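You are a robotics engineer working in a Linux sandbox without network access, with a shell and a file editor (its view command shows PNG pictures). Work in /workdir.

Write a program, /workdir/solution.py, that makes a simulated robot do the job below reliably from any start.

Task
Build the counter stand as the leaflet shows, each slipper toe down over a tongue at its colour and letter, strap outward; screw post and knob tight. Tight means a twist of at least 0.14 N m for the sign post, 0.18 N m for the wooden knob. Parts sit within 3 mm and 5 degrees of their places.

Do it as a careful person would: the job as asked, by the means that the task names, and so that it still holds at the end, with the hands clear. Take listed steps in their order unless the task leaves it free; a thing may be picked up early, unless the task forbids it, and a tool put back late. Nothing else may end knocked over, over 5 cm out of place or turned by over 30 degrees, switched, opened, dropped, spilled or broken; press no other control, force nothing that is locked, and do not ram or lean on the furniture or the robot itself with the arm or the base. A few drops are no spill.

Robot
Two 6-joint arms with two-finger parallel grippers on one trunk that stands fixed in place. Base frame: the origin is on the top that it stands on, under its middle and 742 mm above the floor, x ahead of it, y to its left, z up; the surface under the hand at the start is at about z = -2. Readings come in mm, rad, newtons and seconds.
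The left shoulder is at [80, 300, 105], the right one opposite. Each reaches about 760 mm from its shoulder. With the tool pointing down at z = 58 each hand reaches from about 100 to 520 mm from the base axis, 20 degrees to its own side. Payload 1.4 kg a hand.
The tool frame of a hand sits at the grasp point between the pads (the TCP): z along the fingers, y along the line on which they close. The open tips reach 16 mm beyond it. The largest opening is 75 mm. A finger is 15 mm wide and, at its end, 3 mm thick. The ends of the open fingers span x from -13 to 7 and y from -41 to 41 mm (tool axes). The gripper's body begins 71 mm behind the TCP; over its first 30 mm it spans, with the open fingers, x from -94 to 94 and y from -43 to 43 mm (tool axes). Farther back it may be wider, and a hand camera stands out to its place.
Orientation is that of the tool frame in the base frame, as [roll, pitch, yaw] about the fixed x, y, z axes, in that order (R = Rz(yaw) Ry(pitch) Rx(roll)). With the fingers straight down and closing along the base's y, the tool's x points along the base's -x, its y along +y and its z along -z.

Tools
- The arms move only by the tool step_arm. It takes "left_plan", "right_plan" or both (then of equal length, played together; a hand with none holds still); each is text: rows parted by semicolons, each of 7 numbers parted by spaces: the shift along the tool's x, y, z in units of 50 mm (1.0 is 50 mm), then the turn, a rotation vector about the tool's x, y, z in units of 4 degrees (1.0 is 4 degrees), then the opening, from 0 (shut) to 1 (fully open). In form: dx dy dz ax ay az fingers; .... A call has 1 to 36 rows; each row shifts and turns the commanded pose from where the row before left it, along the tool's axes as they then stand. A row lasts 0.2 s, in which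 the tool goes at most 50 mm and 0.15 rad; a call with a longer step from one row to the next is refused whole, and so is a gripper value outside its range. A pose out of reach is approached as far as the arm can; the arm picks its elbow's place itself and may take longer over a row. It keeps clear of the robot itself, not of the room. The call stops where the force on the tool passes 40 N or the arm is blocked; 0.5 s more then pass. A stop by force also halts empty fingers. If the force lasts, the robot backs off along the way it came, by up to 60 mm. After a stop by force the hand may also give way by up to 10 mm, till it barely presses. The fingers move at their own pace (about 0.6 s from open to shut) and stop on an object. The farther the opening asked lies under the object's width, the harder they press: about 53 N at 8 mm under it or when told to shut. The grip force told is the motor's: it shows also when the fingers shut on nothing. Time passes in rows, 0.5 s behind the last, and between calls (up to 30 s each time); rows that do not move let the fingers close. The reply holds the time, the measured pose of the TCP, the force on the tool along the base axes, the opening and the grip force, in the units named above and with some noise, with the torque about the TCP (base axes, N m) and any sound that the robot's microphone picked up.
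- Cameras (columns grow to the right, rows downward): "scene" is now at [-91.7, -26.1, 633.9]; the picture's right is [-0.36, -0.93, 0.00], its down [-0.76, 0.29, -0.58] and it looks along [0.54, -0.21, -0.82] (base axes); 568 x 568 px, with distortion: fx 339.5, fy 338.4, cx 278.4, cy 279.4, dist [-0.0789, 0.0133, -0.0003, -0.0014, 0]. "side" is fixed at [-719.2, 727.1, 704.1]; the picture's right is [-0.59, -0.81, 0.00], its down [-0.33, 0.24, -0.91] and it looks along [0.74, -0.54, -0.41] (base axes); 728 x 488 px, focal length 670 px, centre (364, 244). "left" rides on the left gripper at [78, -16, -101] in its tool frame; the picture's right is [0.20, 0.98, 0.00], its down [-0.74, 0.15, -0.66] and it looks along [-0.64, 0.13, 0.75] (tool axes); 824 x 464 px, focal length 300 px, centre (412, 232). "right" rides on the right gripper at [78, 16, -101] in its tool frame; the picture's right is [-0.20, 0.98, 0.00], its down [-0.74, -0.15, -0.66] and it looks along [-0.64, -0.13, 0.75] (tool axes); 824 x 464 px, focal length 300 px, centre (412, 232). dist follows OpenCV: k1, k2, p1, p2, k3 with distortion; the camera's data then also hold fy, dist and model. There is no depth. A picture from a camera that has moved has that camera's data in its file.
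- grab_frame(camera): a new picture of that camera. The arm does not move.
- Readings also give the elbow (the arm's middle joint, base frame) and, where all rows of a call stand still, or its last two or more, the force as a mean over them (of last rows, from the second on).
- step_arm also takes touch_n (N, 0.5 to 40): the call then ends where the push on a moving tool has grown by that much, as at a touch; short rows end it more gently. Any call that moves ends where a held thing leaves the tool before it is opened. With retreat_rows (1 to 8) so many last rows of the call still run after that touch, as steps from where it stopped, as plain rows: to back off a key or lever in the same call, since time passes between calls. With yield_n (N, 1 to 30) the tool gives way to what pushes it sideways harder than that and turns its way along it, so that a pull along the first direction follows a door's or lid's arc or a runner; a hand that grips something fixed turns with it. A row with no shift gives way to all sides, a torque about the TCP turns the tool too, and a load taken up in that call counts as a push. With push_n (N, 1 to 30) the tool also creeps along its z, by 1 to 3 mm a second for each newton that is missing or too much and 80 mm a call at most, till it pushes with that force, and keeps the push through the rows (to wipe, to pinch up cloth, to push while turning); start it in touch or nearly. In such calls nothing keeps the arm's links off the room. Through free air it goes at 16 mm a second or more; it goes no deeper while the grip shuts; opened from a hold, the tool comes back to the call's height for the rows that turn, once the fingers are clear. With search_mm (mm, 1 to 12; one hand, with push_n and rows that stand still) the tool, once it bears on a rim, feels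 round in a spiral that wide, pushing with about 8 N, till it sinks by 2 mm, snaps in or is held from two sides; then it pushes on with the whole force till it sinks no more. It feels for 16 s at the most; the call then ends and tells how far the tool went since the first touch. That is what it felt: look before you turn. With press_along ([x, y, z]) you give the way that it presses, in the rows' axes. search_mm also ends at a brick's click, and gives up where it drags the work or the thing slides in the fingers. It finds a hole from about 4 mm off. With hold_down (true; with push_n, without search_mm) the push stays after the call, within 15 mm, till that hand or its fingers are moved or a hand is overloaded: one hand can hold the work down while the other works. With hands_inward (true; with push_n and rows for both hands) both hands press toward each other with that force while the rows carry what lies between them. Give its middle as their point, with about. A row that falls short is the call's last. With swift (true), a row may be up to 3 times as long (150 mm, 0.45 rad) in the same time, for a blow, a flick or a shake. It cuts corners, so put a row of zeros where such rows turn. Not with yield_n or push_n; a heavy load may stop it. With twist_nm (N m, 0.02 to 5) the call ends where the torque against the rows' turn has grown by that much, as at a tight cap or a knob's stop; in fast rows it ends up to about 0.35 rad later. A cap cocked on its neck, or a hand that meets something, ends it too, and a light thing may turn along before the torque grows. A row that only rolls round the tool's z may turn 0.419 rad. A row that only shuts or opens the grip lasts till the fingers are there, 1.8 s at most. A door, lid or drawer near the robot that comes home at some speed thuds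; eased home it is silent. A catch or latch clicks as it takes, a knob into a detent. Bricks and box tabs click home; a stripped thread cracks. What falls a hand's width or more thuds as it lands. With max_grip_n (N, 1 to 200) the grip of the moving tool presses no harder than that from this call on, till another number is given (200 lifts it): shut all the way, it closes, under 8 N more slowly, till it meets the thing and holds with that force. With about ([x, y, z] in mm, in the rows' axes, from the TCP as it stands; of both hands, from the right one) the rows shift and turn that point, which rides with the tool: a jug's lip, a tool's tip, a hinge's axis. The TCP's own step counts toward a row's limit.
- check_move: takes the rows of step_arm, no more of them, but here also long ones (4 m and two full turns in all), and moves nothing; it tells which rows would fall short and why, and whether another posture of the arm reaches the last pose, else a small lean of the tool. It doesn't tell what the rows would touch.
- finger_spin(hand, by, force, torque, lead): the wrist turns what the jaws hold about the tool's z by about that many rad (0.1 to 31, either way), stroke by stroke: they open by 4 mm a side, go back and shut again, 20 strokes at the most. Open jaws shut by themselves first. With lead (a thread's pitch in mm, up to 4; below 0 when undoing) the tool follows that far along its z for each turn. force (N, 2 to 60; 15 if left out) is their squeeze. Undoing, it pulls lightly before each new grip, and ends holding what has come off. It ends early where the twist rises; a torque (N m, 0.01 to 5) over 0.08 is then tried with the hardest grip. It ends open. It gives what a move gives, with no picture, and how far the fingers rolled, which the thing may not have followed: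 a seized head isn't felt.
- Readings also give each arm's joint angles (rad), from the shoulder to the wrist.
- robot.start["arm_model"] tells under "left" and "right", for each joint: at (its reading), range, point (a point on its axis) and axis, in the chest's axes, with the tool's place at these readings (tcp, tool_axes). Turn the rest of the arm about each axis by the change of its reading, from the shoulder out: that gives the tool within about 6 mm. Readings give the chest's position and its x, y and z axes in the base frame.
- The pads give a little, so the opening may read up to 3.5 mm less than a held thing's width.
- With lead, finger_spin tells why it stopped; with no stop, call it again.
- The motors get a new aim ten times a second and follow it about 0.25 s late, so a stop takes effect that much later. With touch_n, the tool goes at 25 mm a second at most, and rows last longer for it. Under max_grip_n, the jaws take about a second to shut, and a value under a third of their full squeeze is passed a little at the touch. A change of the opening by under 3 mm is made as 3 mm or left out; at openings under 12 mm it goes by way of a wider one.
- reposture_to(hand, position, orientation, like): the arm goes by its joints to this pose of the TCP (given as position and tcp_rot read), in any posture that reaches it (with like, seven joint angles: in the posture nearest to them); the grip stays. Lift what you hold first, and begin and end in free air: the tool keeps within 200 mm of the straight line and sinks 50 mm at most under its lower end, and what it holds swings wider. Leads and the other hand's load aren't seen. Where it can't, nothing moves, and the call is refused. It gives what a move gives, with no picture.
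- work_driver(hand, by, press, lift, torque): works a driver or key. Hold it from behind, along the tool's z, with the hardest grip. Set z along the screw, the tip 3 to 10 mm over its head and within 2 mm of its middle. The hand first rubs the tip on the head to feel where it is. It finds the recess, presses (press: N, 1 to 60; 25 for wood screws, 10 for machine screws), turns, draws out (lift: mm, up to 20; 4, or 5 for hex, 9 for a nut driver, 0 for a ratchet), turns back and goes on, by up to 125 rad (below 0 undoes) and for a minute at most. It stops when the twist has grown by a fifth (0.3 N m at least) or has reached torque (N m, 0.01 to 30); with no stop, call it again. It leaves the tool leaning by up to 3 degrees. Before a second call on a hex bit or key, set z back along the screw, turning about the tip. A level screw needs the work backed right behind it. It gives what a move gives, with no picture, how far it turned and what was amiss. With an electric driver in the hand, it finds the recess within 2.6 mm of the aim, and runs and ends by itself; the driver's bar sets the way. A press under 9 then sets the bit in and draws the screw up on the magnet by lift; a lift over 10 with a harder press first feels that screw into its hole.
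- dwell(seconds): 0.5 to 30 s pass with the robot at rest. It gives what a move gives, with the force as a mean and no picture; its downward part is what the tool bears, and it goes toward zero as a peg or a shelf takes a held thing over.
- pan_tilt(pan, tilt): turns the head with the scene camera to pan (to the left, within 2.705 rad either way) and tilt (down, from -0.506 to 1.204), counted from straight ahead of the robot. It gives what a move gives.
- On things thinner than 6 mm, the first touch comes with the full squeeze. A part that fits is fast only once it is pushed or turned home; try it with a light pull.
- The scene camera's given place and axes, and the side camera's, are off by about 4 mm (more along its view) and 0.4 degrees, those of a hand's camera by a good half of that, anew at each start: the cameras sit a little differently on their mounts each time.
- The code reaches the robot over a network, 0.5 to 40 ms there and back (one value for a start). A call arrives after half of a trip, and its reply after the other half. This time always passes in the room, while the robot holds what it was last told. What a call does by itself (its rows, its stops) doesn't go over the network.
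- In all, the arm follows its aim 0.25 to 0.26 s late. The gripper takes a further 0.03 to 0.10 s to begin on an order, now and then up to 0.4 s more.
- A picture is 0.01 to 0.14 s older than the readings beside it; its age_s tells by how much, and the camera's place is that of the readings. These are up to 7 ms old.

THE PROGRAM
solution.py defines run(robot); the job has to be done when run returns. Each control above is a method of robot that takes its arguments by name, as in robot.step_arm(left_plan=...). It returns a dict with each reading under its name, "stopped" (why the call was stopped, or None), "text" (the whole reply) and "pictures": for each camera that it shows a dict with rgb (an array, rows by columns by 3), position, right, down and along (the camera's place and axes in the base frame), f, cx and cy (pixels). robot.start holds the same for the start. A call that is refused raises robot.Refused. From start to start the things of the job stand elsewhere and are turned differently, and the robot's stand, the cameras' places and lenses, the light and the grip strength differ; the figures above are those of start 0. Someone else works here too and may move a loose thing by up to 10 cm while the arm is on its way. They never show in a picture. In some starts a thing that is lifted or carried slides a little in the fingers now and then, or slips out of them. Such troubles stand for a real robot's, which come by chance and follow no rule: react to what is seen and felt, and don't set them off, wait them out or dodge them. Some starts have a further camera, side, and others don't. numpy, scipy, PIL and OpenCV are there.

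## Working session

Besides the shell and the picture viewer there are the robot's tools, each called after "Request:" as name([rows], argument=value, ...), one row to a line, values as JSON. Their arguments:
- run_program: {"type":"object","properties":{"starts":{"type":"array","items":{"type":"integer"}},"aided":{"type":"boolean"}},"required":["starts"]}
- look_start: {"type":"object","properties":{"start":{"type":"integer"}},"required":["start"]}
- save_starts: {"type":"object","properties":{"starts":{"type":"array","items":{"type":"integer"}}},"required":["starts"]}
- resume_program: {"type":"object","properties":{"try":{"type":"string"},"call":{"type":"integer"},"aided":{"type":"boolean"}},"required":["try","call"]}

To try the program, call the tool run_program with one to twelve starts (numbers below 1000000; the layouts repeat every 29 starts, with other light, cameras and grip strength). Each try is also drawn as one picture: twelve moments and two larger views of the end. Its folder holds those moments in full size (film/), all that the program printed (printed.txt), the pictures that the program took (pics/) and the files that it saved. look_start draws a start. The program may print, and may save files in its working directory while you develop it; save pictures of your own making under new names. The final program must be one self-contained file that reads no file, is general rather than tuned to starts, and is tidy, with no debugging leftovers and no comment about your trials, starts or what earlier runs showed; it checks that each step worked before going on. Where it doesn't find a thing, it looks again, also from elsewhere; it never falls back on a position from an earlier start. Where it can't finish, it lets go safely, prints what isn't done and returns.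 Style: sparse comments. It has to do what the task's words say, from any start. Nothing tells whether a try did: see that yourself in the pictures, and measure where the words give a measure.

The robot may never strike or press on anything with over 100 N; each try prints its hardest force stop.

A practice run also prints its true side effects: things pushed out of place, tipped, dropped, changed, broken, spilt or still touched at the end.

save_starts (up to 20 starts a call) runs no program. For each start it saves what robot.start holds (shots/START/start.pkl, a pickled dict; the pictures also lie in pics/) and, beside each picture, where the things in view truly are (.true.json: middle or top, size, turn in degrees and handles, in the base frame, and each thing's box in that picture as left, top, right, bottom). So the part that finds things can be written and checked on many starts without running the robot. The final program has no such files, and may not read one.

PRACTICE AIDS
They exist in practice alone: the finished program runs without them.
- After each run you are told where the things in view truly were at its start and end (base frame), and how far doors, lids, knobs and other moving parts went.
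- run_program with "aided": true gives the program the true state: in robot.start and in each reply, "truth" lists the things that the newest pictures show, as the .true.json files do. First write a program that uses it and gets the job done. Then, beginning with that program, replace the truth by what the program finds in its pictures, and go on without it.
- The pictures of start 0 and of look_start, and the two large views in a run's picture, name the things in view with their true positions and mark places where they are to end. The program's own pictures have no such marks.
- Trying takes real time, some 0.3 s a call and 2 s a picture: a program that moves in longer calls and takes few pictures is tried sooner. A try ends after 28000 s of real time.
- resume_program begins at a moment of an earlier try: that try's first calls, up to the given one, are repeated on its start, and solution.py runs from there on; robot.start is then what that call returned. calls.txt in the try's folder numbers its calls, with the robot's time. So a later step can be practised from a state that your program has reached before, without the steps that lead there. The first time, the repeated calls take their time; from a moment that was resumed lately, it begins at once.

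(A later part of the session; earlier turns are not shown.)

```bash
cd /workdir/dev && cat carry.py
```

```text
# Taking a part, passing it from hand to hand where the grip does not suit its place, and watching it.

STEADY = (0.6, 0.2, 0.6, 0.4, 1.5, 0.4)


class Goal:
    """A pose on the stand, reached straight down from rise above it, with room for a clockwise twist there."""

    def __init__(self, base, T, rise, cost, twist):
        self.base, self.local, self.rise, self.cost, self.twist = base, inv(base()) @ T, rise, cost, twist

    @property
    def T(self):
        return self.base() @ self.local


def offset(thing, T):
    return at(inv(T), thing.place[:3, 3])


def opening(width):
    return min(width + (12 if width < 10 else 16), 75)


def backed(W, way, far):
    """Tool poses drawn back along the fingers (way 0), straight up (1), or between the two."""
    d = way * UP - (1 - way) * W[..., :3, 2]
    out = W.copy()
    out[..., :3, 3] += far * d / (np.linalg.norm(d, axis=-1, keepdims=True) + 1e-9)
    return out


def price(arm, thing, W, widths, rise, lenient=0):
    """Cost of each tool pose for taking or leaving the thing there, and the best way to back off."""
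    best, ways = np.full(len(W), np.inf), np.zeros(len(W))
    for way in (0, 0.5, 1):
        q, room = arm.chain.ik(np.stack([W, backed(W, 1, rise / 2), backed(W, 1, rise), backed(W, way, 36)], 1))
        room, clear = room.min(1) + 0.012 * lenient, np.zeros(len(W))
        todo = (room > 0.01) & np.isinf(best) & (way == 0 or thing.name != "post")
        for width in np.unique(widths[todo]):
            i = np.flatnonzero(todo & (widths == width))
            space = arm.space(hand_balls(min(width + 10, 75), 7), [thing.name], True)
            gaps = space.gaps(q[i].reshape(-1, 6), 25).reshape(len(i), 4, 2, -1)
            gaps[:, :, 1, -2 * len(FINGER_BALLS):] = 8 + 8 * (gaps[:, :, 1, -2 * len(FINGER_BALLS):] - 8)
            clear[i] = gaps.min((1, 2, 3)) + lenient
        ok = todo & (clear > 8)
        best[ok], ways[ok] = 0.12 / (room[ok] + 0.03) + 5 / (clear[ok] - 5.5) + 0.3 * way + 2 * np.maximum(q[ok, 0, 1] - 0.7, 0), way
    return best, ways


class Carrier(Scout):
    HANDOVER = 3.0

    def goal(self, T, rise, cost=0.0, twist=0.0):
        return Goal(self.rig.cal.base, T, rise, cost, twist)

    def place_costs(self, arm, thing, G, widths, goals, lenient=0):
        W = np.concatenate([goal.T @ G for goal in goals])
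        rise, widths = np.repeat([goal.rise for goal in goals], len(G))[:, None], np.tile(widths, len(goals))
        cost, ways = price(arm, thing, W, widths, rise, lenient)
        for share, forfeit in ((0.5, np.inf), (1, 3), (1.5, 1), (2, 0.5)) if goals[0].twist else ():
            ok = np.isfinite(cost)
            W = np.concatenate([goal.T @ pose(rz(-goal.twist * share)) @ G for goal in goals])
            cost[ok] += np.where(np.isinf(price(arm, thing, W[ok], widths[ok], 0, lenient)[0]), forfeit, 0)
        return cost.reshape(len(goals), -1) + [[goal.cost] for goal in goals], ways.reshape(len(goals), -1)

    def sharing(self, thing, G, width):
        """Cost of each of the thing's grasps for a second hand, while one holds it by G."""
        if not hasattr(thing, "hands"):
            hands = [np.vstack([hand_balls(opening(w)), PALM_BALLS - [0, 0, 40, 0]]) for w in thing.widths]
            thing.hands = np.array([at(g, h[:, :3]) for g, h in zip(thing.grasps, hands)]), hands[0][:, 3]
        first = hand_balls(opening(width))
        facing = thing.grasps[:, :3, 2] @ G[:3, 2]
        cost, i = np.full(len(facing), np.inf), np.flatnonzero((facing < 0.5) & (thing.costs < MAKESHIFT))
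        clear = ball_gaps(thing.hands[0][i], thing.hands[1], at(G, first[:, :3]), first[:, 3]).min((1, 2), initial=40)
        cost[i] = np.where(clear > 9, 8 / np.maximum(clear - 5, 1) + np.maximum(facing[i], 0) * 3, np.inf)
        return cost + self.HANDOVER

    def values(self, thing, goals, depth):
        """For each arm and grasp, the cost of getting the thing to a goal with at most depth handovers."""
        some, like = thing.kinds
        values = [self.place_costs(arm, thing, thing.grasps[some], thing.widths[some], goals)[0].min(0)[like] + thing.costs
                  for arm in self.rig.arms]
        if depth and not hasattr(type(thing), "pairs"):
            type(thing).pairs = np.array([self.sharing(thing, G, w) for G, w in zip(thing.grasps, thing.widths)])
        for _ in range(depth):
            values = [np.minimum(values[k], (thing.pairs + values[1 - k]).min(1) + thing.costs) for k in (0, 1)]
        return values

    def bring(self, thing, goals):
        """Get the thing into a hand that can set it at one of the goals; gives that goal and the way to back off."""
        for _ in range(9):
            if not thing.hand:
                self.take(thing, goals)
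                continue
            cost, ways = self.place_costs(thing.hand, thing, inv(thing.grip)[None], np.array([thing.width]), goals)
            k = int(cost.argmin())
            note("bring", thing.name, thing.hand.name, cost.min())
            if cost.min() < 6 or not self.hand_over(thing, goals, cost.min()):
                if np.isfinite(cost.min()):
                    return goals[k], ways[k, 0]
                self.put_down(thing, goals)
        raise Trouble("no way to bring the %s to its place" % thing.name)

    def pick_costs(self, thing, goals):
        """Cost of the whole way to a goal for each arm and first grasp, and the ways to approach."""
        costs, ways = zip(*(price(arm, thing, thing.T @ thing.grasps, thing.widths, thing.lift) for arm in self.rig.arms))
        for depth in (0, 2):
            total = np.array(costs) + np.minimum(self.values(thing, goals, depth), MAKESHIFT + thing.costs) + thing.misses
            if total.min() < 7:
                break
        return total, np.array(ways)

    def take(self, thing, goals):
        rig, rack = self.rig, self.rig.things["rack"]
        holder = rack if thing in rack.seats else thing
        self.glance(holder)
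        self.make_sure(holder)
        total, ways = self.pick_costs(thing, goals)
        k, g = np.unravel_index(total.argmin(), total.shape)
        if thing.pad and holder is thing and total[k, g] > MAKESHIFT and thing.drags < 5 and self.drag(thing, goals):
            return
        if np.isinf(total[k, g]):
            holder.rough = True
            raise Trouble("neither hand can take the %s" % thing.name)
        arm, G, width, way = rig.arms[k], thing.grasps[g], thing.widths[g], ways[k, g]
        note("TAKE", thing.name, arm.name, "grasp", g, G[:3, 3], G[:3, 2], width, "cost", total[k, g], way)
        arm.opening = opening(width)
        arm.gap = max(arm.gap, arm.opening)
        planned = thing.T @ G
        self.approach(arm, planned, way)
        if self.glance(holder):
            return
        view = arm.look()
        rig.sight_base(view)
        rig.loosen(thing, [4, 4, 1.5, 2, 2, 5] if thing.fallen else thing.spread, thing.level_axes(thing.T))
        thing.misses[k] += 0.7 * (np.abs(thing.grasps - G).max((1, 2)) < 0.4)
        fit = rig.sight(thing, view, 0.7)
        if not fit.ok and fit.shown > 30:
            holder.rough = True
            return
        W = thing.T @ G
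        if apart(W, planned)[0] > 12 or np.isinf(price(arm, thing, W[None], np.array([width]), thing.lift, 2)[0][0]):
            return
        flat = np.ptp(at(thing.T, thing.points)[:, 2]) < 6
        squaring, width = thing.gripped(G, width)
        if self.close_on(arm, shifted(W, -3 * flat * UP), way, width, thing):
            rack.fill({tongue: seat for tongue, seat in rack.seats.items() if tongue is not thing})
            if thing.soft:
                arm.grip(9, 5)
            self.attach(thing, arm, width, thing.T @ squaring)
            thing.source, thing.misses = thing.T, 0 * thing.misses
            arm.line(shifted(arm.T, thing.lift * thing.rising()), 9)
            if total[k, g] > MAKESHIFT:
                self.put_down(thing, goals)

    def approach(self, arm, W, way):
        poses = np.array([backed(W, way, far) for far in (60, 48, 36)])
        q, room = arm.chain.ik(poses)
        self.give_way(arm, np.vstack([q, arm.chain.ik(W)[0]]), 50)
        self.travel(arm, q[np.argmax(np.where(room > 0, arm.space().clearance(q, 14), -99))])

    def travel(self, arm, q):
        self.give_way(arm, q, 25)
        if not arm.space().path(arm.q, q, 20, 25):
            self.give_way(arm, q, np.inf)
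        arm.goto(q)

    def close_on(self, arm, W, way, width, thing):
        start, wide = arm.T, arm.opening
        stop = arm.trace([backed(W, way, 30), backed(W, way, 1.5)], 10)
        miss = at(inv(W), arm.T[:3, 3])
        if not stop and (abs(miss[1]) > 1 or np.linalg.norm(miss) > 2):
            stop = arm.line(W, 2)
        if not stop:
            arm.grip(thing.squeeze, 2 if thing.squeeze > 20 else 9)
        note("closed", arm.gap, width, arm.squeeze, miss, untwist(inv(W) @ arm.T) * [1, 1, 1, 57, 57, 57])
        if not stop and max(width - thing.give, 0.3 * width) < arm.gap < width + 5:
            return True
        arm.jaws(wide)
        arm.line(start)
        return False

    def attach(self, thing, arm, width, T):
        thing.hand, thing.width, thing.grip, arm.held = arm, width, inv(arm.T) @ T, thing
        thing.squash(inv(thing.grip), min(arm.gap / width, 1))

    def check_held(self, thing, spread=(2, 1, 2, 1.5, 3, 1.5), beside=None):
        rig = self.rig
        thing.squash(inv(thing.grip), min(thing.hand.gap / thing.width, 1))
        views = [thing.hand.look(), thing.hand.other.look()]
        for view in views:
            rig.sight_base(view)
            if beside:
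                rig.sight(beside, view)
        rig.loosen(thing, spread)
        fits = [rig.sight(thing, view) for view in views]
        if any(fit.ok for fit in fits) and all(fit.ok or fit.shown < 30 for fit in fits):
            return
        if thing.hand.gap < 0.3 * thing.width and not any(fit.ok for fit in fits):
            thing.hand.lose()
        self.seek_in_hand(thing, views)
        rig.loosen(thing, (5, 1, 5, 2, 6, 2))
        if not any([rig.sight(thing, view).ok for view in views[::-1]]):
            raise Trouble("the %s is not in the hand as expected" % thing.name)

    def seek_in_hand(self, thing, views):
        """Find how far the thing has swung and slid between the pads."""
        clues, tool = [(view, self.evidence(view, thing)) for view in views], thing.hand.T

        def slid(x):
            return pose(ry(x[2] * DEG), [x[0], 0, x[1]]) @ thing.grip

        def value(x):
            return sum(agreement(view, thing, tool @ slid(x), evidence)[0] for view, evidence in clues) - np.abs(x).sum() / 1500

        x = max(product((-10, 0, 10), (-10, 0, 10), range(-90, 91, 5)), key=value)
        for step in (4, 2):
            x = max((np.add(x, d) for d in product((-step, 0, step), repeat=3)), key=value)
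        note("SLID", thing.name, x, value(x), value((0, 0, 0)))
        thing.grip = slid(x)

    def release(self, thing, way, gap=None):
        arm = thing.hand
        arm.let_go()
        arm.jaws(gap or min(thing.width + 10, 75))
        self.withdraw(arm, way)

    def withdraw(self, arm, way):
        start, shares = arm.T, (0.3, 0.6, 1, 1, 1)
        anywhere = [shifted(start, 45 * unit(d)) for d in self.rig.rng.normal(size=(120, 3))]
        for poses in ([backed(start, way, far) for far in (36, 48, 60)], anywhere):
            q, room = arm.chain.ik(np.array([[blend(start, T, s) for s in shares] for T in poses]))
            clear = arm.space().clearance(q.reshape(-1, 6), 12).reshape(room.shape).sum(1)
            if room.min(1).max() > -0.02:
                return arm.line(poses[np.argmax(np.where(room.min(1) > -0.02, clear, -np.inf))], 12)

    def put_down(self, thing, goals=None):
        """Lay what a hand holds on a free spot from which it can be brought to the goals; the knob may go on the rack."""
        rig, arm, rack, n = self.rig, thing.hand, self.rig.things["rack"], 8000 if thing.swings else 3000
        rests = rig.rng.integers(int(isinstance(thing, Post)), len(thing.rests), n)
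        T = np.tile(np.eye(4), (n, 1, 1))
        T[:, :3, :3] = spin(2, rig.rng.uniform(0, 2 * np.pi, n))
        T[:, :3, 3] = rig.rng.uniform([140, -560, rig.floor + 1], [520, 560, rig.floor + 1], (n, 3))
        raised = (np.arange(n) < 600) & (rests == 0) & isinstance(thing, Knob) & (not rack.seats)
        T[raised, :3, 3] = at(rack.T, np.outer(rig.rng.integers(-2, 3, raised.sum()), [0, 40, 0]) + 23 * UP)
        T = T @ np.array([pose(p=at(rest, thing.middle) * [-1, -1, 0]) @ rest for rest in thing.rests])[rests]
        T[:, :3, :3] = T[:, :3, :3] @ spin(2, rig.rng.uniform(0, 2 * np.pi, n) * bool(thing.swings))
        room = np.where(raised, 11, self.room(thing, T))
        cost, ways = price(arm, thing, T @ inv(thing.grip), np.full(n, thing.width), 30, 2)
        cost += np.where(room > 10, 40 / np.maximum(room, 1), np.inf) + 4 * (rests > 0)
        order, kinds = np.argsort(cost + rig.rng.uniform(0, 2, n))[:np.isfinite(cost).sum()], rests - raised
        spots = np.array([k for kind in np.unique(kinds) for k in order[kinds[order] == kind][:30]], int)
        if not len(spots):
            raise Trouble("no room to put the %s down" % thing.name)
        values = self.values(thing, goals, 2) if goals else ()
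        for k in spots if goals else ():
            cost[k] += self.prospect(thing, T[k], values)
        k = spots[cost[spots].argmin()]
        note("PUT DOWN", thing.name, T[k, :3, 3], rests[k], cost[k])
        self.travel(arm, arm.chain.ik(shifted(T[k], 30 * UP) @ inv(thing.grip))[0])
        arm.line(shifted(T[k], -2 * UP) @ inv(thing.grip), 5)
        self.release(thing, ways[k])
        thing.T[2, 3] = T[k, 2, 3] - 1
        thing.rough, thing.fallen = not raised[k], rests[k] > 0 or isinstance(thing, Tongue)

    def drag(self, thing, goals):
        """Draw a flat thing that no hand can take to a better spot with the tips of the shut fingers; it trails behind them."""
        rig, n, best = self.rig, 3000, (np.inf,)
        ways = rig.rng.uniform(-120, 120, (n, 3)) * [1, 1, 0]
        top = at(thing.T, thing.pad) + 100 * UP
        top[2] -= min(ray_entry(solid, top, -UP[None], 0)[0] for solid in thing.solids(thing.T))
        askew = wrap(heading(top - at(thing.T, thing.middle)) - np.arctan2(ways[:, 1], ways[:, 0]))
        T = np.tile(np.eye(4), (3, n, 1, 1))
        for S, share in zip(T, (0.4, 0.7, 1)):
            S[:, :3, :3] = spin(2, 2 * np.arctan(np.tan(askew / 2) * np.exp(-share * np.linalg.norm(ways, axis=1) / 130)) - askew)
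            S[:, :3, 3] = top + share * ways
        T = T @ shifted(thing.T, -top)
        room, values, hand = self.room(thing, T).min(0), self.values(thing, goals, 2), hand_balls(0)
        W = np.tile(np.eye(4), (5, n, 1, 1))
        W[..., :3, :3] = R = Rot.from_euler("ZYZ", rig.rng.uniform([0, 115, 0], [360, 180, 360], (n, 3)) * DEG).as_matrix()
        tip = hand[(R[:, 2] @ hand[:, :3].T - hand[:, 3]).argmin(1)]
        for S, (share, rise) in zip(W, ((0, 30), (0, 0), (0.5, 0), (1, 0), (1, 30))):
            S[:, :3, 3] = top + share * ways + (rise + tip[:, 3:]) * UP - np.einsum("nij,nj->ni", R, tip[:, :3])
        for arm in (arm for arm in rig.arms if not arm.held):
            (q, reach), space = arm.chain.ik(W), arm.space(hand_balls(0, 12), [thing.name], True)
            for k in np.flatnonzero((reach.min(0) > 0.05) & (tip[:, 2] > 5) & (room > min(15, self.room(thing, thing.T))))[:150]:
                clear = space.clearance(q[:, k], 30).min()
                if clear > 10:
                    cost = self.prospect(thing, T[2, k], values) + 40 / (clear - 5) + 60 / (max(room[k], 0) + 5) + abs(np.linalg.norm(ways[k]) - 80) / 15
                    best = min(best, (cost + np.linalg.norm(T[2, k, :3, 3] - arm.chain.foot) / 50, k, arm))
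        if np.isinf(best[0]):
            return False
        _, k, arm = best
        note("DRAG", thing.name, arm.name, best[0], ways[k], W[0, k, :3, 2], thing.T[:3, 3], T[2, k, :3, 3], heading(thing.T[:3, 1]), heading(T[2, k, :3, 1]))
        arm.grip(20)
        self.approach(arm, W[1, k], 1)
        arm.trace([W[0, k], W[1, k]], 8)
        arm.trace([W[1, k], W[3, k], W[3, k], W[4, k]], 6, np.outer([3, 3, 0, 0], -UP) + np.outer([0, 2.5, 0, 0], unit(ways[k])))
        thing.T, thing.rough, thing.fallen, thing.drags = T[2, k], True, True, thing.drags + 1
        return True

    def room(self, thing, T):
        """How far the thing at these poses is from all others, and from the end of what is known to be table."""
        P = thing.cloud[:, :3] @ np.swapaxes(T[..., :3, :3], -1, -2) + T[..., None, :3, 3]
        solids = self.rig.arms[0].space(ignore=[thing.name]).solids
        inside = 30 - (P[..., :2] @ self.rig.table[:, :2].T + self.rig.table[:, 2]).max((-1, -2))
        return np.min([inside] + [(solid_distance(s, P) - thing.cloud[:, 3]).min(-1) for s in solids], 0)

    def prospect(self, thing, T, values):
        """Cost of taking the thing from T once the stand is full."""
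        self.rig.fixed["slippers"] = [drum(self.rig.cal.base(), 114, 0, 166)]
        costs = [(price(arm, thing, T @ thing.grasps, thing.widths, thing.lift)[0] + v).min() for arm, v in zip(self.rig.arms, values)]
        del self.rig.fixed["slippers"]
        return min(50, *costs)

    def meetings(self, thing, G):
        """Postures in which the hand that has the thing offers it so that the other can take it by G, best first."""
        giver, taker, rng, n = thing.hand, thing.hand.other, self.rig.rng, 12000
        T = np.tile(np.eye(4), (n, 1, 1))
        T[:, :3, :3] = Rot.random(n, rng).as_matrix()
        T[:, :3, 3] = rng.uniform([170, -130, 110], [480, 130, 380], (n, 3)) - T[:, :3, :3] @ thing.middle
        back = pose(p=[0, 0, -55])
        (qa, ra), (qb, rb) = (arm.chain.ik(np.stack([T @ g, T @ g @ back], 1)) for arm, g in ((giver, inv(thing.grip)), (taker, G)))
        room = np.minimum(ra.min(1), rb.min(1))
        cost = 0.25 / np.maximum(room, 0.01) + travel(qa[:, 0], giver.q) / 900 + T[:, 2, 3] / 300
        found = []
        spaces = [giver.space(alone=True), taker.space(hand_balls(75), alone=True)]
        for i in [i for i in np.argsort(cost)[:120] if room[i] > 0.08]:
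            if min(space.clearance(q[i], 31).min() for space, q in zip(spaces, (qa, qb))) > 30:
                both = [arm_balls(arm.chain, q[i, 0], PALM_BALLS[:2]) for arm, q in ((giver, qa), (taker, qb))]
                if ball_gaps(both[0][0], wary(both[0][1]), both[1][0], wary(both[1][1])).min() > 25:
                    found.append((cost[i], qa[i, 0]))
                    break
        return found

    def hand_over(self, thing, goals, limit):
        rig, giver, taker = self.rig, thing.hand, thing.hand.other
        total = self.sharing(thing, inv(thing.grip), thing.width) + self.values(thing, goals, 1)[rig.arms.index(taker)]
        best = (limit + 1, None, None)
        for g in np.argsort(total)[:40]:
            if total[g] + 1.5 < best[0]:
                best = min([best] + [(total[g] + cost, g, q) for cost, q in self.meetings(thing, thing.grasps[g])], key=lambda b: b[0])
        _, g, q = best
        if g is None:
            return False
        G, width = thing.grasps[g], thing.widths[g]
        note("PASS", thing.name, "to", taker.name, g, G[:3, 3], G[:3, 2], width, total[g], best[0])
        self.give_way(giver, q, 40)
        self.travel(giver, q)
        taker.opening = opening(width + 4)
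        taker.gap = max(taker.gap, taker.opening)
        taker.goto(taker.chain.ik(backed(thing.place @ G, 0, 55))[0])
        self.check_held(thing)
        T = thing.place
        if np.isinf(self.sharing(thing, inv(thing.grip), thing.width - 8)[g]) or taker.chain.ik(T @ G)[1] < 0:
            return True
        if thing.soft:
            giver.grip(thing.squeeze)
        if self.close_on(taker, T @ G, 0, width, thing):
            giver.held = None
            if thing.soft:
                for arm, force in ((taker, 14), (giver, 3), (giver, 1)):
                    arm.grip(force)
                giver.jaws(thing.width + 2)
            giver.jaws(opening(thing.width))
            if thing.soft:
                taker.grip(8)
            self.attach(thing, taker, width, T)
            giver.line(backed(giver.T, 0, 55), 14)
            self.check_held(thing)
        return True

    def watch(self, arm, points, names, postures):
        """Bring the idle hand's camera to where it sees the points from another side than the working hand's does."""
        rig, watcher, middle = self.rig, arm.other, np.mean(points, 0)
        own, (P, r) = unit(middle - arm.camera()[:3, 3]), arm.balls(np.array(postures))
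        avoid = P, r + 25
        q, C = (a[:900] for a in watcher.viewpoints(points, 140, 480, 0, 70, count=20000))
        room = watcher.space()
        room.other = avoid
        q, C = np.vstack([watcher.q, q]), np.vstack([[watcher.camera()], C])
        free = np.concatenate([room.clearance(some, 27) > 26 for some in np.array_split(q, len(q) // 60 + 1)])
        stay, free[0] = free[0] and watcher.frames(points), True
        q, eyes = q[free], C[free, :3, 3]
        far = np.linalg.norm(middle - eyes, axis=1)
        rays = (middle - eyes) / far[:, None]
        cost = far / 150 + 2.5 * (rays @ own) ** 2 + travel(q, watcher.q) / 1500
        cost += 3 * np.maximum(0.4 - np.abs(rays @ arm.T[:3, 1]), 0)
        cost[0] += -0.8 if stay else 99
        body = arm_balls(arm.chain, arm.q, hand_balls(arm.gap))
        order = np.argsort(cost)[:150]
        q, cost = q[order], cost[order] + [5 * (1 - rig.visible(eye, points, body, names).mean()) for eye in eyes[order]]
        note("watch", len(free), free.sum(), cost.min())
        if not (stay and order[cost.argmin()] == 0) and not watcher.take_best(q[order != 0], cost[order != 0], 24):
            watcher.park(postures)
```

```bash
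cd /workdir/dev && cat parts.py
```

```text
# The loose parts: looks, bulk, and the ways in which a hand can take them.

MAKESHIFT = 20.0  # cost of a grasp that only serves to move a thing to a better spot


def fan(point, closing, first, angles, width, cost=0.0):
    """Grasps at one point, the hand swung round the line on which it closes, with its camera on either side."""
    closing = np.array(closing, float)
    return [(pose(axes(rot(closing * a * DEG) @ first, closing * s), point), width, cost) for a in angles for s in (1, -1)]


def above(G, width, level=0.0, up=UP):
    """The grasp drawn back till fingers that come from above keep clear of the level."""
    fingers = hand_balls(min(width + 10, 75))[len(PALM_BALLS):]
    low, back = (at(G, fingers[:, :3]) @ up - fingers[:, 3]).min(), up - (G[:3, 1] @ up) * G[:3, 1]
    return shifted(G, np.clip((level + 2 - low) / np.linalg.norm(back), 0, 18) * unit(back)) if G[:3, 2] @ up < -0.2 else G


class Thing:
    lift, weight = 16.0, 0.1
    soft, squeeze, give = False, 200, 6
    swings = pad = ()
    rests = [np.eye(4)]
    seats = {}
    spread = [5, 5, 0.8, 0.1, 0.1, 5]
    play = [0.2, 0.2, 2, 0.1, 0.1, 0.1], np.eye(4)
    vagueness = variance([0.1, 0.1, 0.2, 0.1, 0.1, 0.3])

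    def __init__(self, name, colour, pieces, bulk, cloud, grasps):
        self.name, self.colour, self.bulk, self.cloud = name, colour, bulk, cloud
        self.T = self.hand = self.grip = self.source = self.home = None
        self.mounted = self.lost = self.fallen = self.rough = False
        self.glimpses, self.drags = [], 0
        self.shape(pieces)
        if grasps:
            hands = np.array([np.column_stack([at(G, hand_balls(w + 18)[:, :3]), hand_balls(w, 7)[:, 3]]) for G, w, _ in grasps])
            clear = np.min([(solid_distance(s, hands[..., :3]) - hands[..., 3]).min(1) for s in bulk], 0) > 7
            clear |= np.array([cost for _, _, cost in grasps]) >= MAKESHIFT
            self.grasps, self.widths, self.costs = (np.array(a)[clear] for a in zip(*grasps))
            self.misses = np.zeros((2, len(self.grasps)))
            traits = self.grasps[:, 2] if self.swings else self.grasps.reshape(-1, 16)
            self.kinds = np.unique(traits.round(3) + 0.0, return_index=True, return_inverse=True, axis=0)[1:]

    def shape(self, pieces):
        self.pieces = pieces
        self.points = np.vstack([P for _, P in pieces])
        self.middle = (self.points.min(0) + self.points.max(0)) / 2
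        self.outline = silhouette(pieces, min(2.5, np.ptp(self.points, axis=0).max() / 30))

    def squash(self, G, share):
        pass

    def gripped(self, G, width):
        """Fingers that close askew turn a thing square to themselves; gives that move and the width between them."""
        return np.eye(4), width

    def solids(self, T):
        return [(T @ S, half, round_) for S, half, round_ in self.bulk]

    def balls(self, T):
        return np.column_stack([at(T, self.cloud[:, :3]), self.cloud[:, 3]])

    def level_axes(self, T):
        return pose(T[:3, :3].T, self.middle)

    def rising(self):
        return self.T[:3, 2] if self.T[2, 2] > 0.99 else UP

    @property
    def place(self):
        return self.hand.T @ self.grip if self.hand else self.T


class Tongue(Thing):
    lift = 28.0
    pad = [0, 0, 95]
    spread = [2, 2, 0.8, 0.5, 0.5, 1]
    play = [0.3, 0.3, 3, 2, 1, 0.7], pose(p=[0, 0, 11])
    rests = [pose(rx(90 * DEG), 2 * UP)]

    def __init__(self, name):
        a = np.linspace(0, np.pi, 17)
        face = np.vstack([[[-18, 0], [18, 0]], np.column_stack([18 * np.cos(a), 104 + 18 * np.sin(a)])])
        P = np.array([[x, y, z] for x, z in face for y in (-2, 2)])
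        swings, grasps = range(-130, 131, 10), []
        for flat, edge, cost in ((103, 93, 0), (72, 64, 0.4), (28, 24, 1)):
            grasps += fan([0, 0, flat], [0, 1, 0], -UP, swings, 4, cost) + fan([0, 0, edge], [1, 0, 0], -UP, swings, 36, cost)
        for z, up in ((z, np.array([0, s, 0.0])) for z in (28, 90) for s in (1, -1)):
            grasps += [(above(G, 36, -2, up), 36, 4) for G, _, _ in fan([0, 0, z] + 6 * up, [1, 0, 0], -up, range(-70, 71, 10), 36)]
        bulk = [box(pose(p=[0, 0, 52]), [18, 2, 52]), drum(pose(rx(90 * DEG), [0, 0, 104]), 18, -2, 2)]
        cloud = np.vstack([balls([x, 0, 7], [x, 0, 110], 11, 8) for x in (-10, 10)])
        super().__init__(name, "wood", [("wood", P)], bulk, cloud, grasps)


class Slipper(Thing):
    """Origin under the middle of the sole, y toward the toe; the figures are those of a right foot."""

    soft, squeeze, give, weight = True, 6.5, 22, 0.25
    pad = [0, -50, 9]
    rests = [np.eye(4), pose(ry(np.pi) @ rx(-19 * DEG), 44 * UP), pose(ry(np.pi) @ rx(22 * DEG), 48 * UP),
             pose(ry(90 * DEG), 31 * UP), pose(ry(-90 * DEG), 31 * UP)]
    play = [2, 2, 2, 4, 3, 4], pose(p=[0, 65, 15])
    vagueness = variance([0.3, 0.3, 0.3, 0.3, 0.5, 0.3])
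    SOLE = [[-10.2, -81.6], [10.9, -81.3], [22.9, -73.2], [28.2, -58.4], [28.7, -32.1], [30.5, -12.2], [32.9, 8.1],
            [33.6, 27.6], [31.8, 51.1], [24.4, 67.6], [12.6, 78.5], [-3.9, 82.4], [-20, 77.6], [-30.1, 64.2],
            [-32.6, 46.7], [-33.1, 23.7], [-31.2, 4.3], [-28.2, -14.7], [-27.2, -36.6], [-27.2, -60.7], [-21.8, -73.6]]
    FLANK = [[4.9, 0.1, 0.2], [1.7, 3.3, 3.6], [0.9, 8.7, 8.1], [1.3, 15.9, 14.4], [2.4, 18.5, 16.6]]
    ARCHES = [[[-28.8, -5.1, 17.1], [-29, 4.6, 23.8], [-26.5, 4.4, 36.7], [-15.9, 6.8, 46.6], [0.2, 7.1, 48.5],
               [15.5, 7.6, 45.8], [26.9, 5.1, 35.5], [30.3, 2.2, 24.8], [30, -6, 16.8]],
              [[-30.7, 14.2, 15], [-30.3, 14.5, 24.1], [-26.6, 13, 34.7], [0, 12, 40], [25.4, 13.1, 34.1],
               [31.1, 14.3, 24.4], [30.8, 14, 15]],
              [[-31.5, 40, 14.1], [-30.3, 40.2, 21.4], [-25.9, 40.5, 29.4], [-15.1, 40, 33.1], [22.2, 40.2, 28.2],
               [29.8, 40.9, 21.7], [31.1, 40.1, 14.4]],
              [[-27.2, 61.6, 14.9], [-28, 60, 20.2], [-21.4, 59.4, 26.2], [-12.4, 58.8, 28.3], [-2, 57.3, 29.4],
               [7.7, 56.1, 28.9], [18.2, 54.9, 26.4], [26.7, 54.8, 20.5], [25.6, 56.4, 15.5]]]

    def __init__(self, name, colour):
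        grasps = []
        for y, width, cost in ((-58, 54, 0), (-36, 55.5, 0.1), (-16, 57, 0.3), (22, 64, 0.8), (42, 64, 1)):
            grasps += fan([0.4, y, 10], [1, 0, 0], -UP, range(0, 360, 10), width, cost)
        grasps = [(above(G, width), width, cost) for G, width, cost in grasps]
        section = np.vstack([P[np.abs(P[:, 1] - 8) < 10] for _, P in self.model(colour, "R")]) - [0, 8, 19]
        for closing in (ry(a * DEG)[:, 0] for a in range(20, 180, 20)):
            reach = section @ closing
            middle = [0, 8, 19] + closing * (reach.min() + reach.max()) / 2
            grasps += fan(middle, closing, [0, 1, 0], [*range(-150, -20, 20), *range(30, 160, 20)], round(np.ptp(reach)), MAKESHIFT + 3)
        for a in range(-100, 101, 10):
            grasps += fan([0, -54, 9.2] - 16 * polar((90 + a) * DEG), UP, [0, 1, 0], [a], 18.4, 0.3)
        bulk = [box(pose(p=[0, -27, 9]), [28, 27, 9]), drum(pose(p=[0, -54, 0]), 27.5, 0, 18.5),
                drum(pose(p=[-1, 51, 0]), 30, 0, 17), box(pose(p=[0, 26, 12]), [32, 28, 12]),
                box(pose(rx(-21 * DEG), [0, 29, 28]), [25, 27, 11])]
        cloud = np.vstack([balls([x, -63, 9], [x, 62, 9], 17, 7) for x in (-13, 13)] + [[[0, 18, 22, 32], [0, 40, 14, 26]]])
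        super().__init__(name, colour, self.model(colour, None), bulk, cloud, grasps)
        self.foot, self.rightness, self.strain = None, 0.0, np.eye(4)

    def wear(self, foot):
        self.foot = foot
        self.shape([(colour, at(self.strain, P)) for colour, P in self.model(self.colour, foot)])

    def squash(self, G, share):
        """The foam narrows as a whole along the line on which the fingers close."""
        self.strain = G @ np.diag([1, share, 1, 1]) @ inv(G)
        self.wear(self.foot)

    @classmethod
    def model(cls, colour, foot):
        edge = smooth(cls.SOLE, True)
        t = np.roll(edge, -1, 0) - np.roll(edge, 1, 0)
        inward = t[:, ::-1] * [-1, 1] / np.linalg.norm(t, axis=1, keepdims=True)
        sole = np.vstack([np.column_stack([edge + inward * d, np.interp(edge[:, 1], [-80, 80], z)]) for d, *z in cls.FLANK])
        y = np.tile(edge[:, 1], len(cls.FLANK))
        strap = np.vstack([smooth(a, False) for a in cls.ARCHES])
        pieces = [P - [0.2, 0, 0] for P in (sole[y < -4], sole[y > -16], strap)]
        if not foot:
            pieces = [P + np.outer(np.interp(P[:, 1], [35, 60, 82], [0, 1.6, 4]), [1, 0, 0]) for P in pieces]
        return [(colour, P * [-1 if foot == "L" else 1, 1, 1]) for P in pieces]


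def round_grasps(heights, swings, width, turns=24):
    return [g for z, cost in heights for a in np.arange(turns) * 2 * np.pi / turns
            for g in fan([0, 0, z], polar(a), -UP, swings, width, cost)]


class Post(Thing):
    lift, weight = 26.0, 1.0
    swings = (45, 60, 75, 90)
    rests = [pose(p=14 * UP), np.eye(4), pose(rx(90 * DEG), 12.5 * UP)]

    def __init__(self):
        pieces = [("wood", lathe([(12.5, 14), (12.5, 190)]))]
        bulk = [drum(pose(), 12.5, 0, 190), drum(pose(), 4, 190, 251)]
        cloud = np.vstack([balls([0, 0, 8], [0, 0, 184], 15, 12), balls([0, 0, 203], [0, 0, 247], 7, 5)])
        super().__init__("post", "wood", pieces, bulk, cloud, round_grasps([(174, 0), (100, 1)], self.swings, 25))


class Sign(Thing):
    weight = 0.5
    play = [0.5, 0.5, 3, 0.5, 0.5, 4], np.eye(4)
    rests = [np.eye(4), pose(rx(90 * DEG), 10 * UP), pose(ry(90 * DEG), 60 * UP)]

    def __init__(self):
        grasps = []
        for x in (-40, 0, 40):
            grasps += fan([x, 0, 34], [0, 1, 0], -UP, range(-180, 180, 10), 20, abs(x) / 80)
            grasps += fan([x, 0, 25], UP, [0, 1, 0], range(0, 360, 15), 50, 1)
            for up in (np.array([0, s, 0.0]) for s in (1, -1)):
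                grasps += [(above(G, 50, -10, up), 50, 1.5) for G, _, _ in fan([x, 0, 25], UP, -up, range(-70, 71, 10), 50)]
            for skew in (-40, -20, 20, 40):
                grasps += fan([x, 0, 42], polar((90 + skew) * DEG), -UP, range(-70, 71, 20), 20 + abs(skew), MAKESHIFT + abs(skew) / 10)
        cloud = np.vstack([balls([-49, 0, z], [49, 0, z], 17, 6) for z in (12, 38)])
        super().__init__("sign", "pink", [("pink", corners([-60, -10, 0], [60, 10, 50]))],
                         [box(pose(p=[0, 0, 25]), [60, 10, 25])], cloud, grasps)

    def gripped(self, G, width):
        if abs(G[1, 1]) < 0.5:
            return np.eye(4), width
        return pose(rz(np.arctan(-G[0, 1] / G[1, 1])), G[:3, 3]) @ pose(p=-G[:3, 3]), 20


class Knob(Thing):
    swings = (0.1, 15, 30, 38, 45, 52, 60, 75, 90)
    rests = [np.eye(4), pose(rx(np.pi), 28 * UP), pose(rx(75 * DEG), 10.7 * UP), pose(rx(90 * DEG), 16 * UP)]

    def __init__(self):
        head = lathe([(11, 14), (16, 18), (16, 25), (15, 27), (12.5, 28)])
        grasps = [(G @ pose(p=-5 * UP), width, cost) for G, width, cost in round_grasps([(22, 0)], self.swings, 32)]
        super().__init__("knob", "wood", [("wood", head), ("wood", lathe([(11, 0), (11, 15)]))], [drum(pose(), 16, 0, 28)],
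                         np.array([[0, 0, 16, 20.0]]), grasps + round_grasps([(27, 1)], (49, 58, 64), 32))


class Rack(Thing):
    SEATS = [pose(p=[0, y, 5]) for y in range(-100, 101, 40)]

    def __init__(self, tongues):
        super().__init__("rack", "wood", [("wood", corners([-30, -120, 0], [30, 120, 22]))],
                         [box(pose(p=[0, 0, 11]), [30, 120, 11])], balls([0, -100, 11], [0, 100, 11], 30, 3), None)
        self.fill(dict(zip(tongues, self.SEATS)))

    def fill(self, seats):
        self.seats = seats
        self.shape(self.pieces[:1] + [("wood", at(T, tongue.points)) for tongue, T in seats.items()])
        self.outline = silhouette(self.pieces[:1] + [(None, at(T, corners([-19, -5, 15], [19, 5, 122]))) for T in seats.values()])


class Leaflet(Thing):
    def __init__(self):
        board = at(LEAFLET_LEAN, corners([0, -210, 0], [1, 210, 303]))
        bulk = [box(LEAFLET_LEAN @ pose(p=[0, 0, 152]), [4, 213, 154]), box(pose(p=[100, 0, 0]), [100, 213, 4])]
        super().__init__("leaflet", "light", [("light", board)], bulk, None, None)
```

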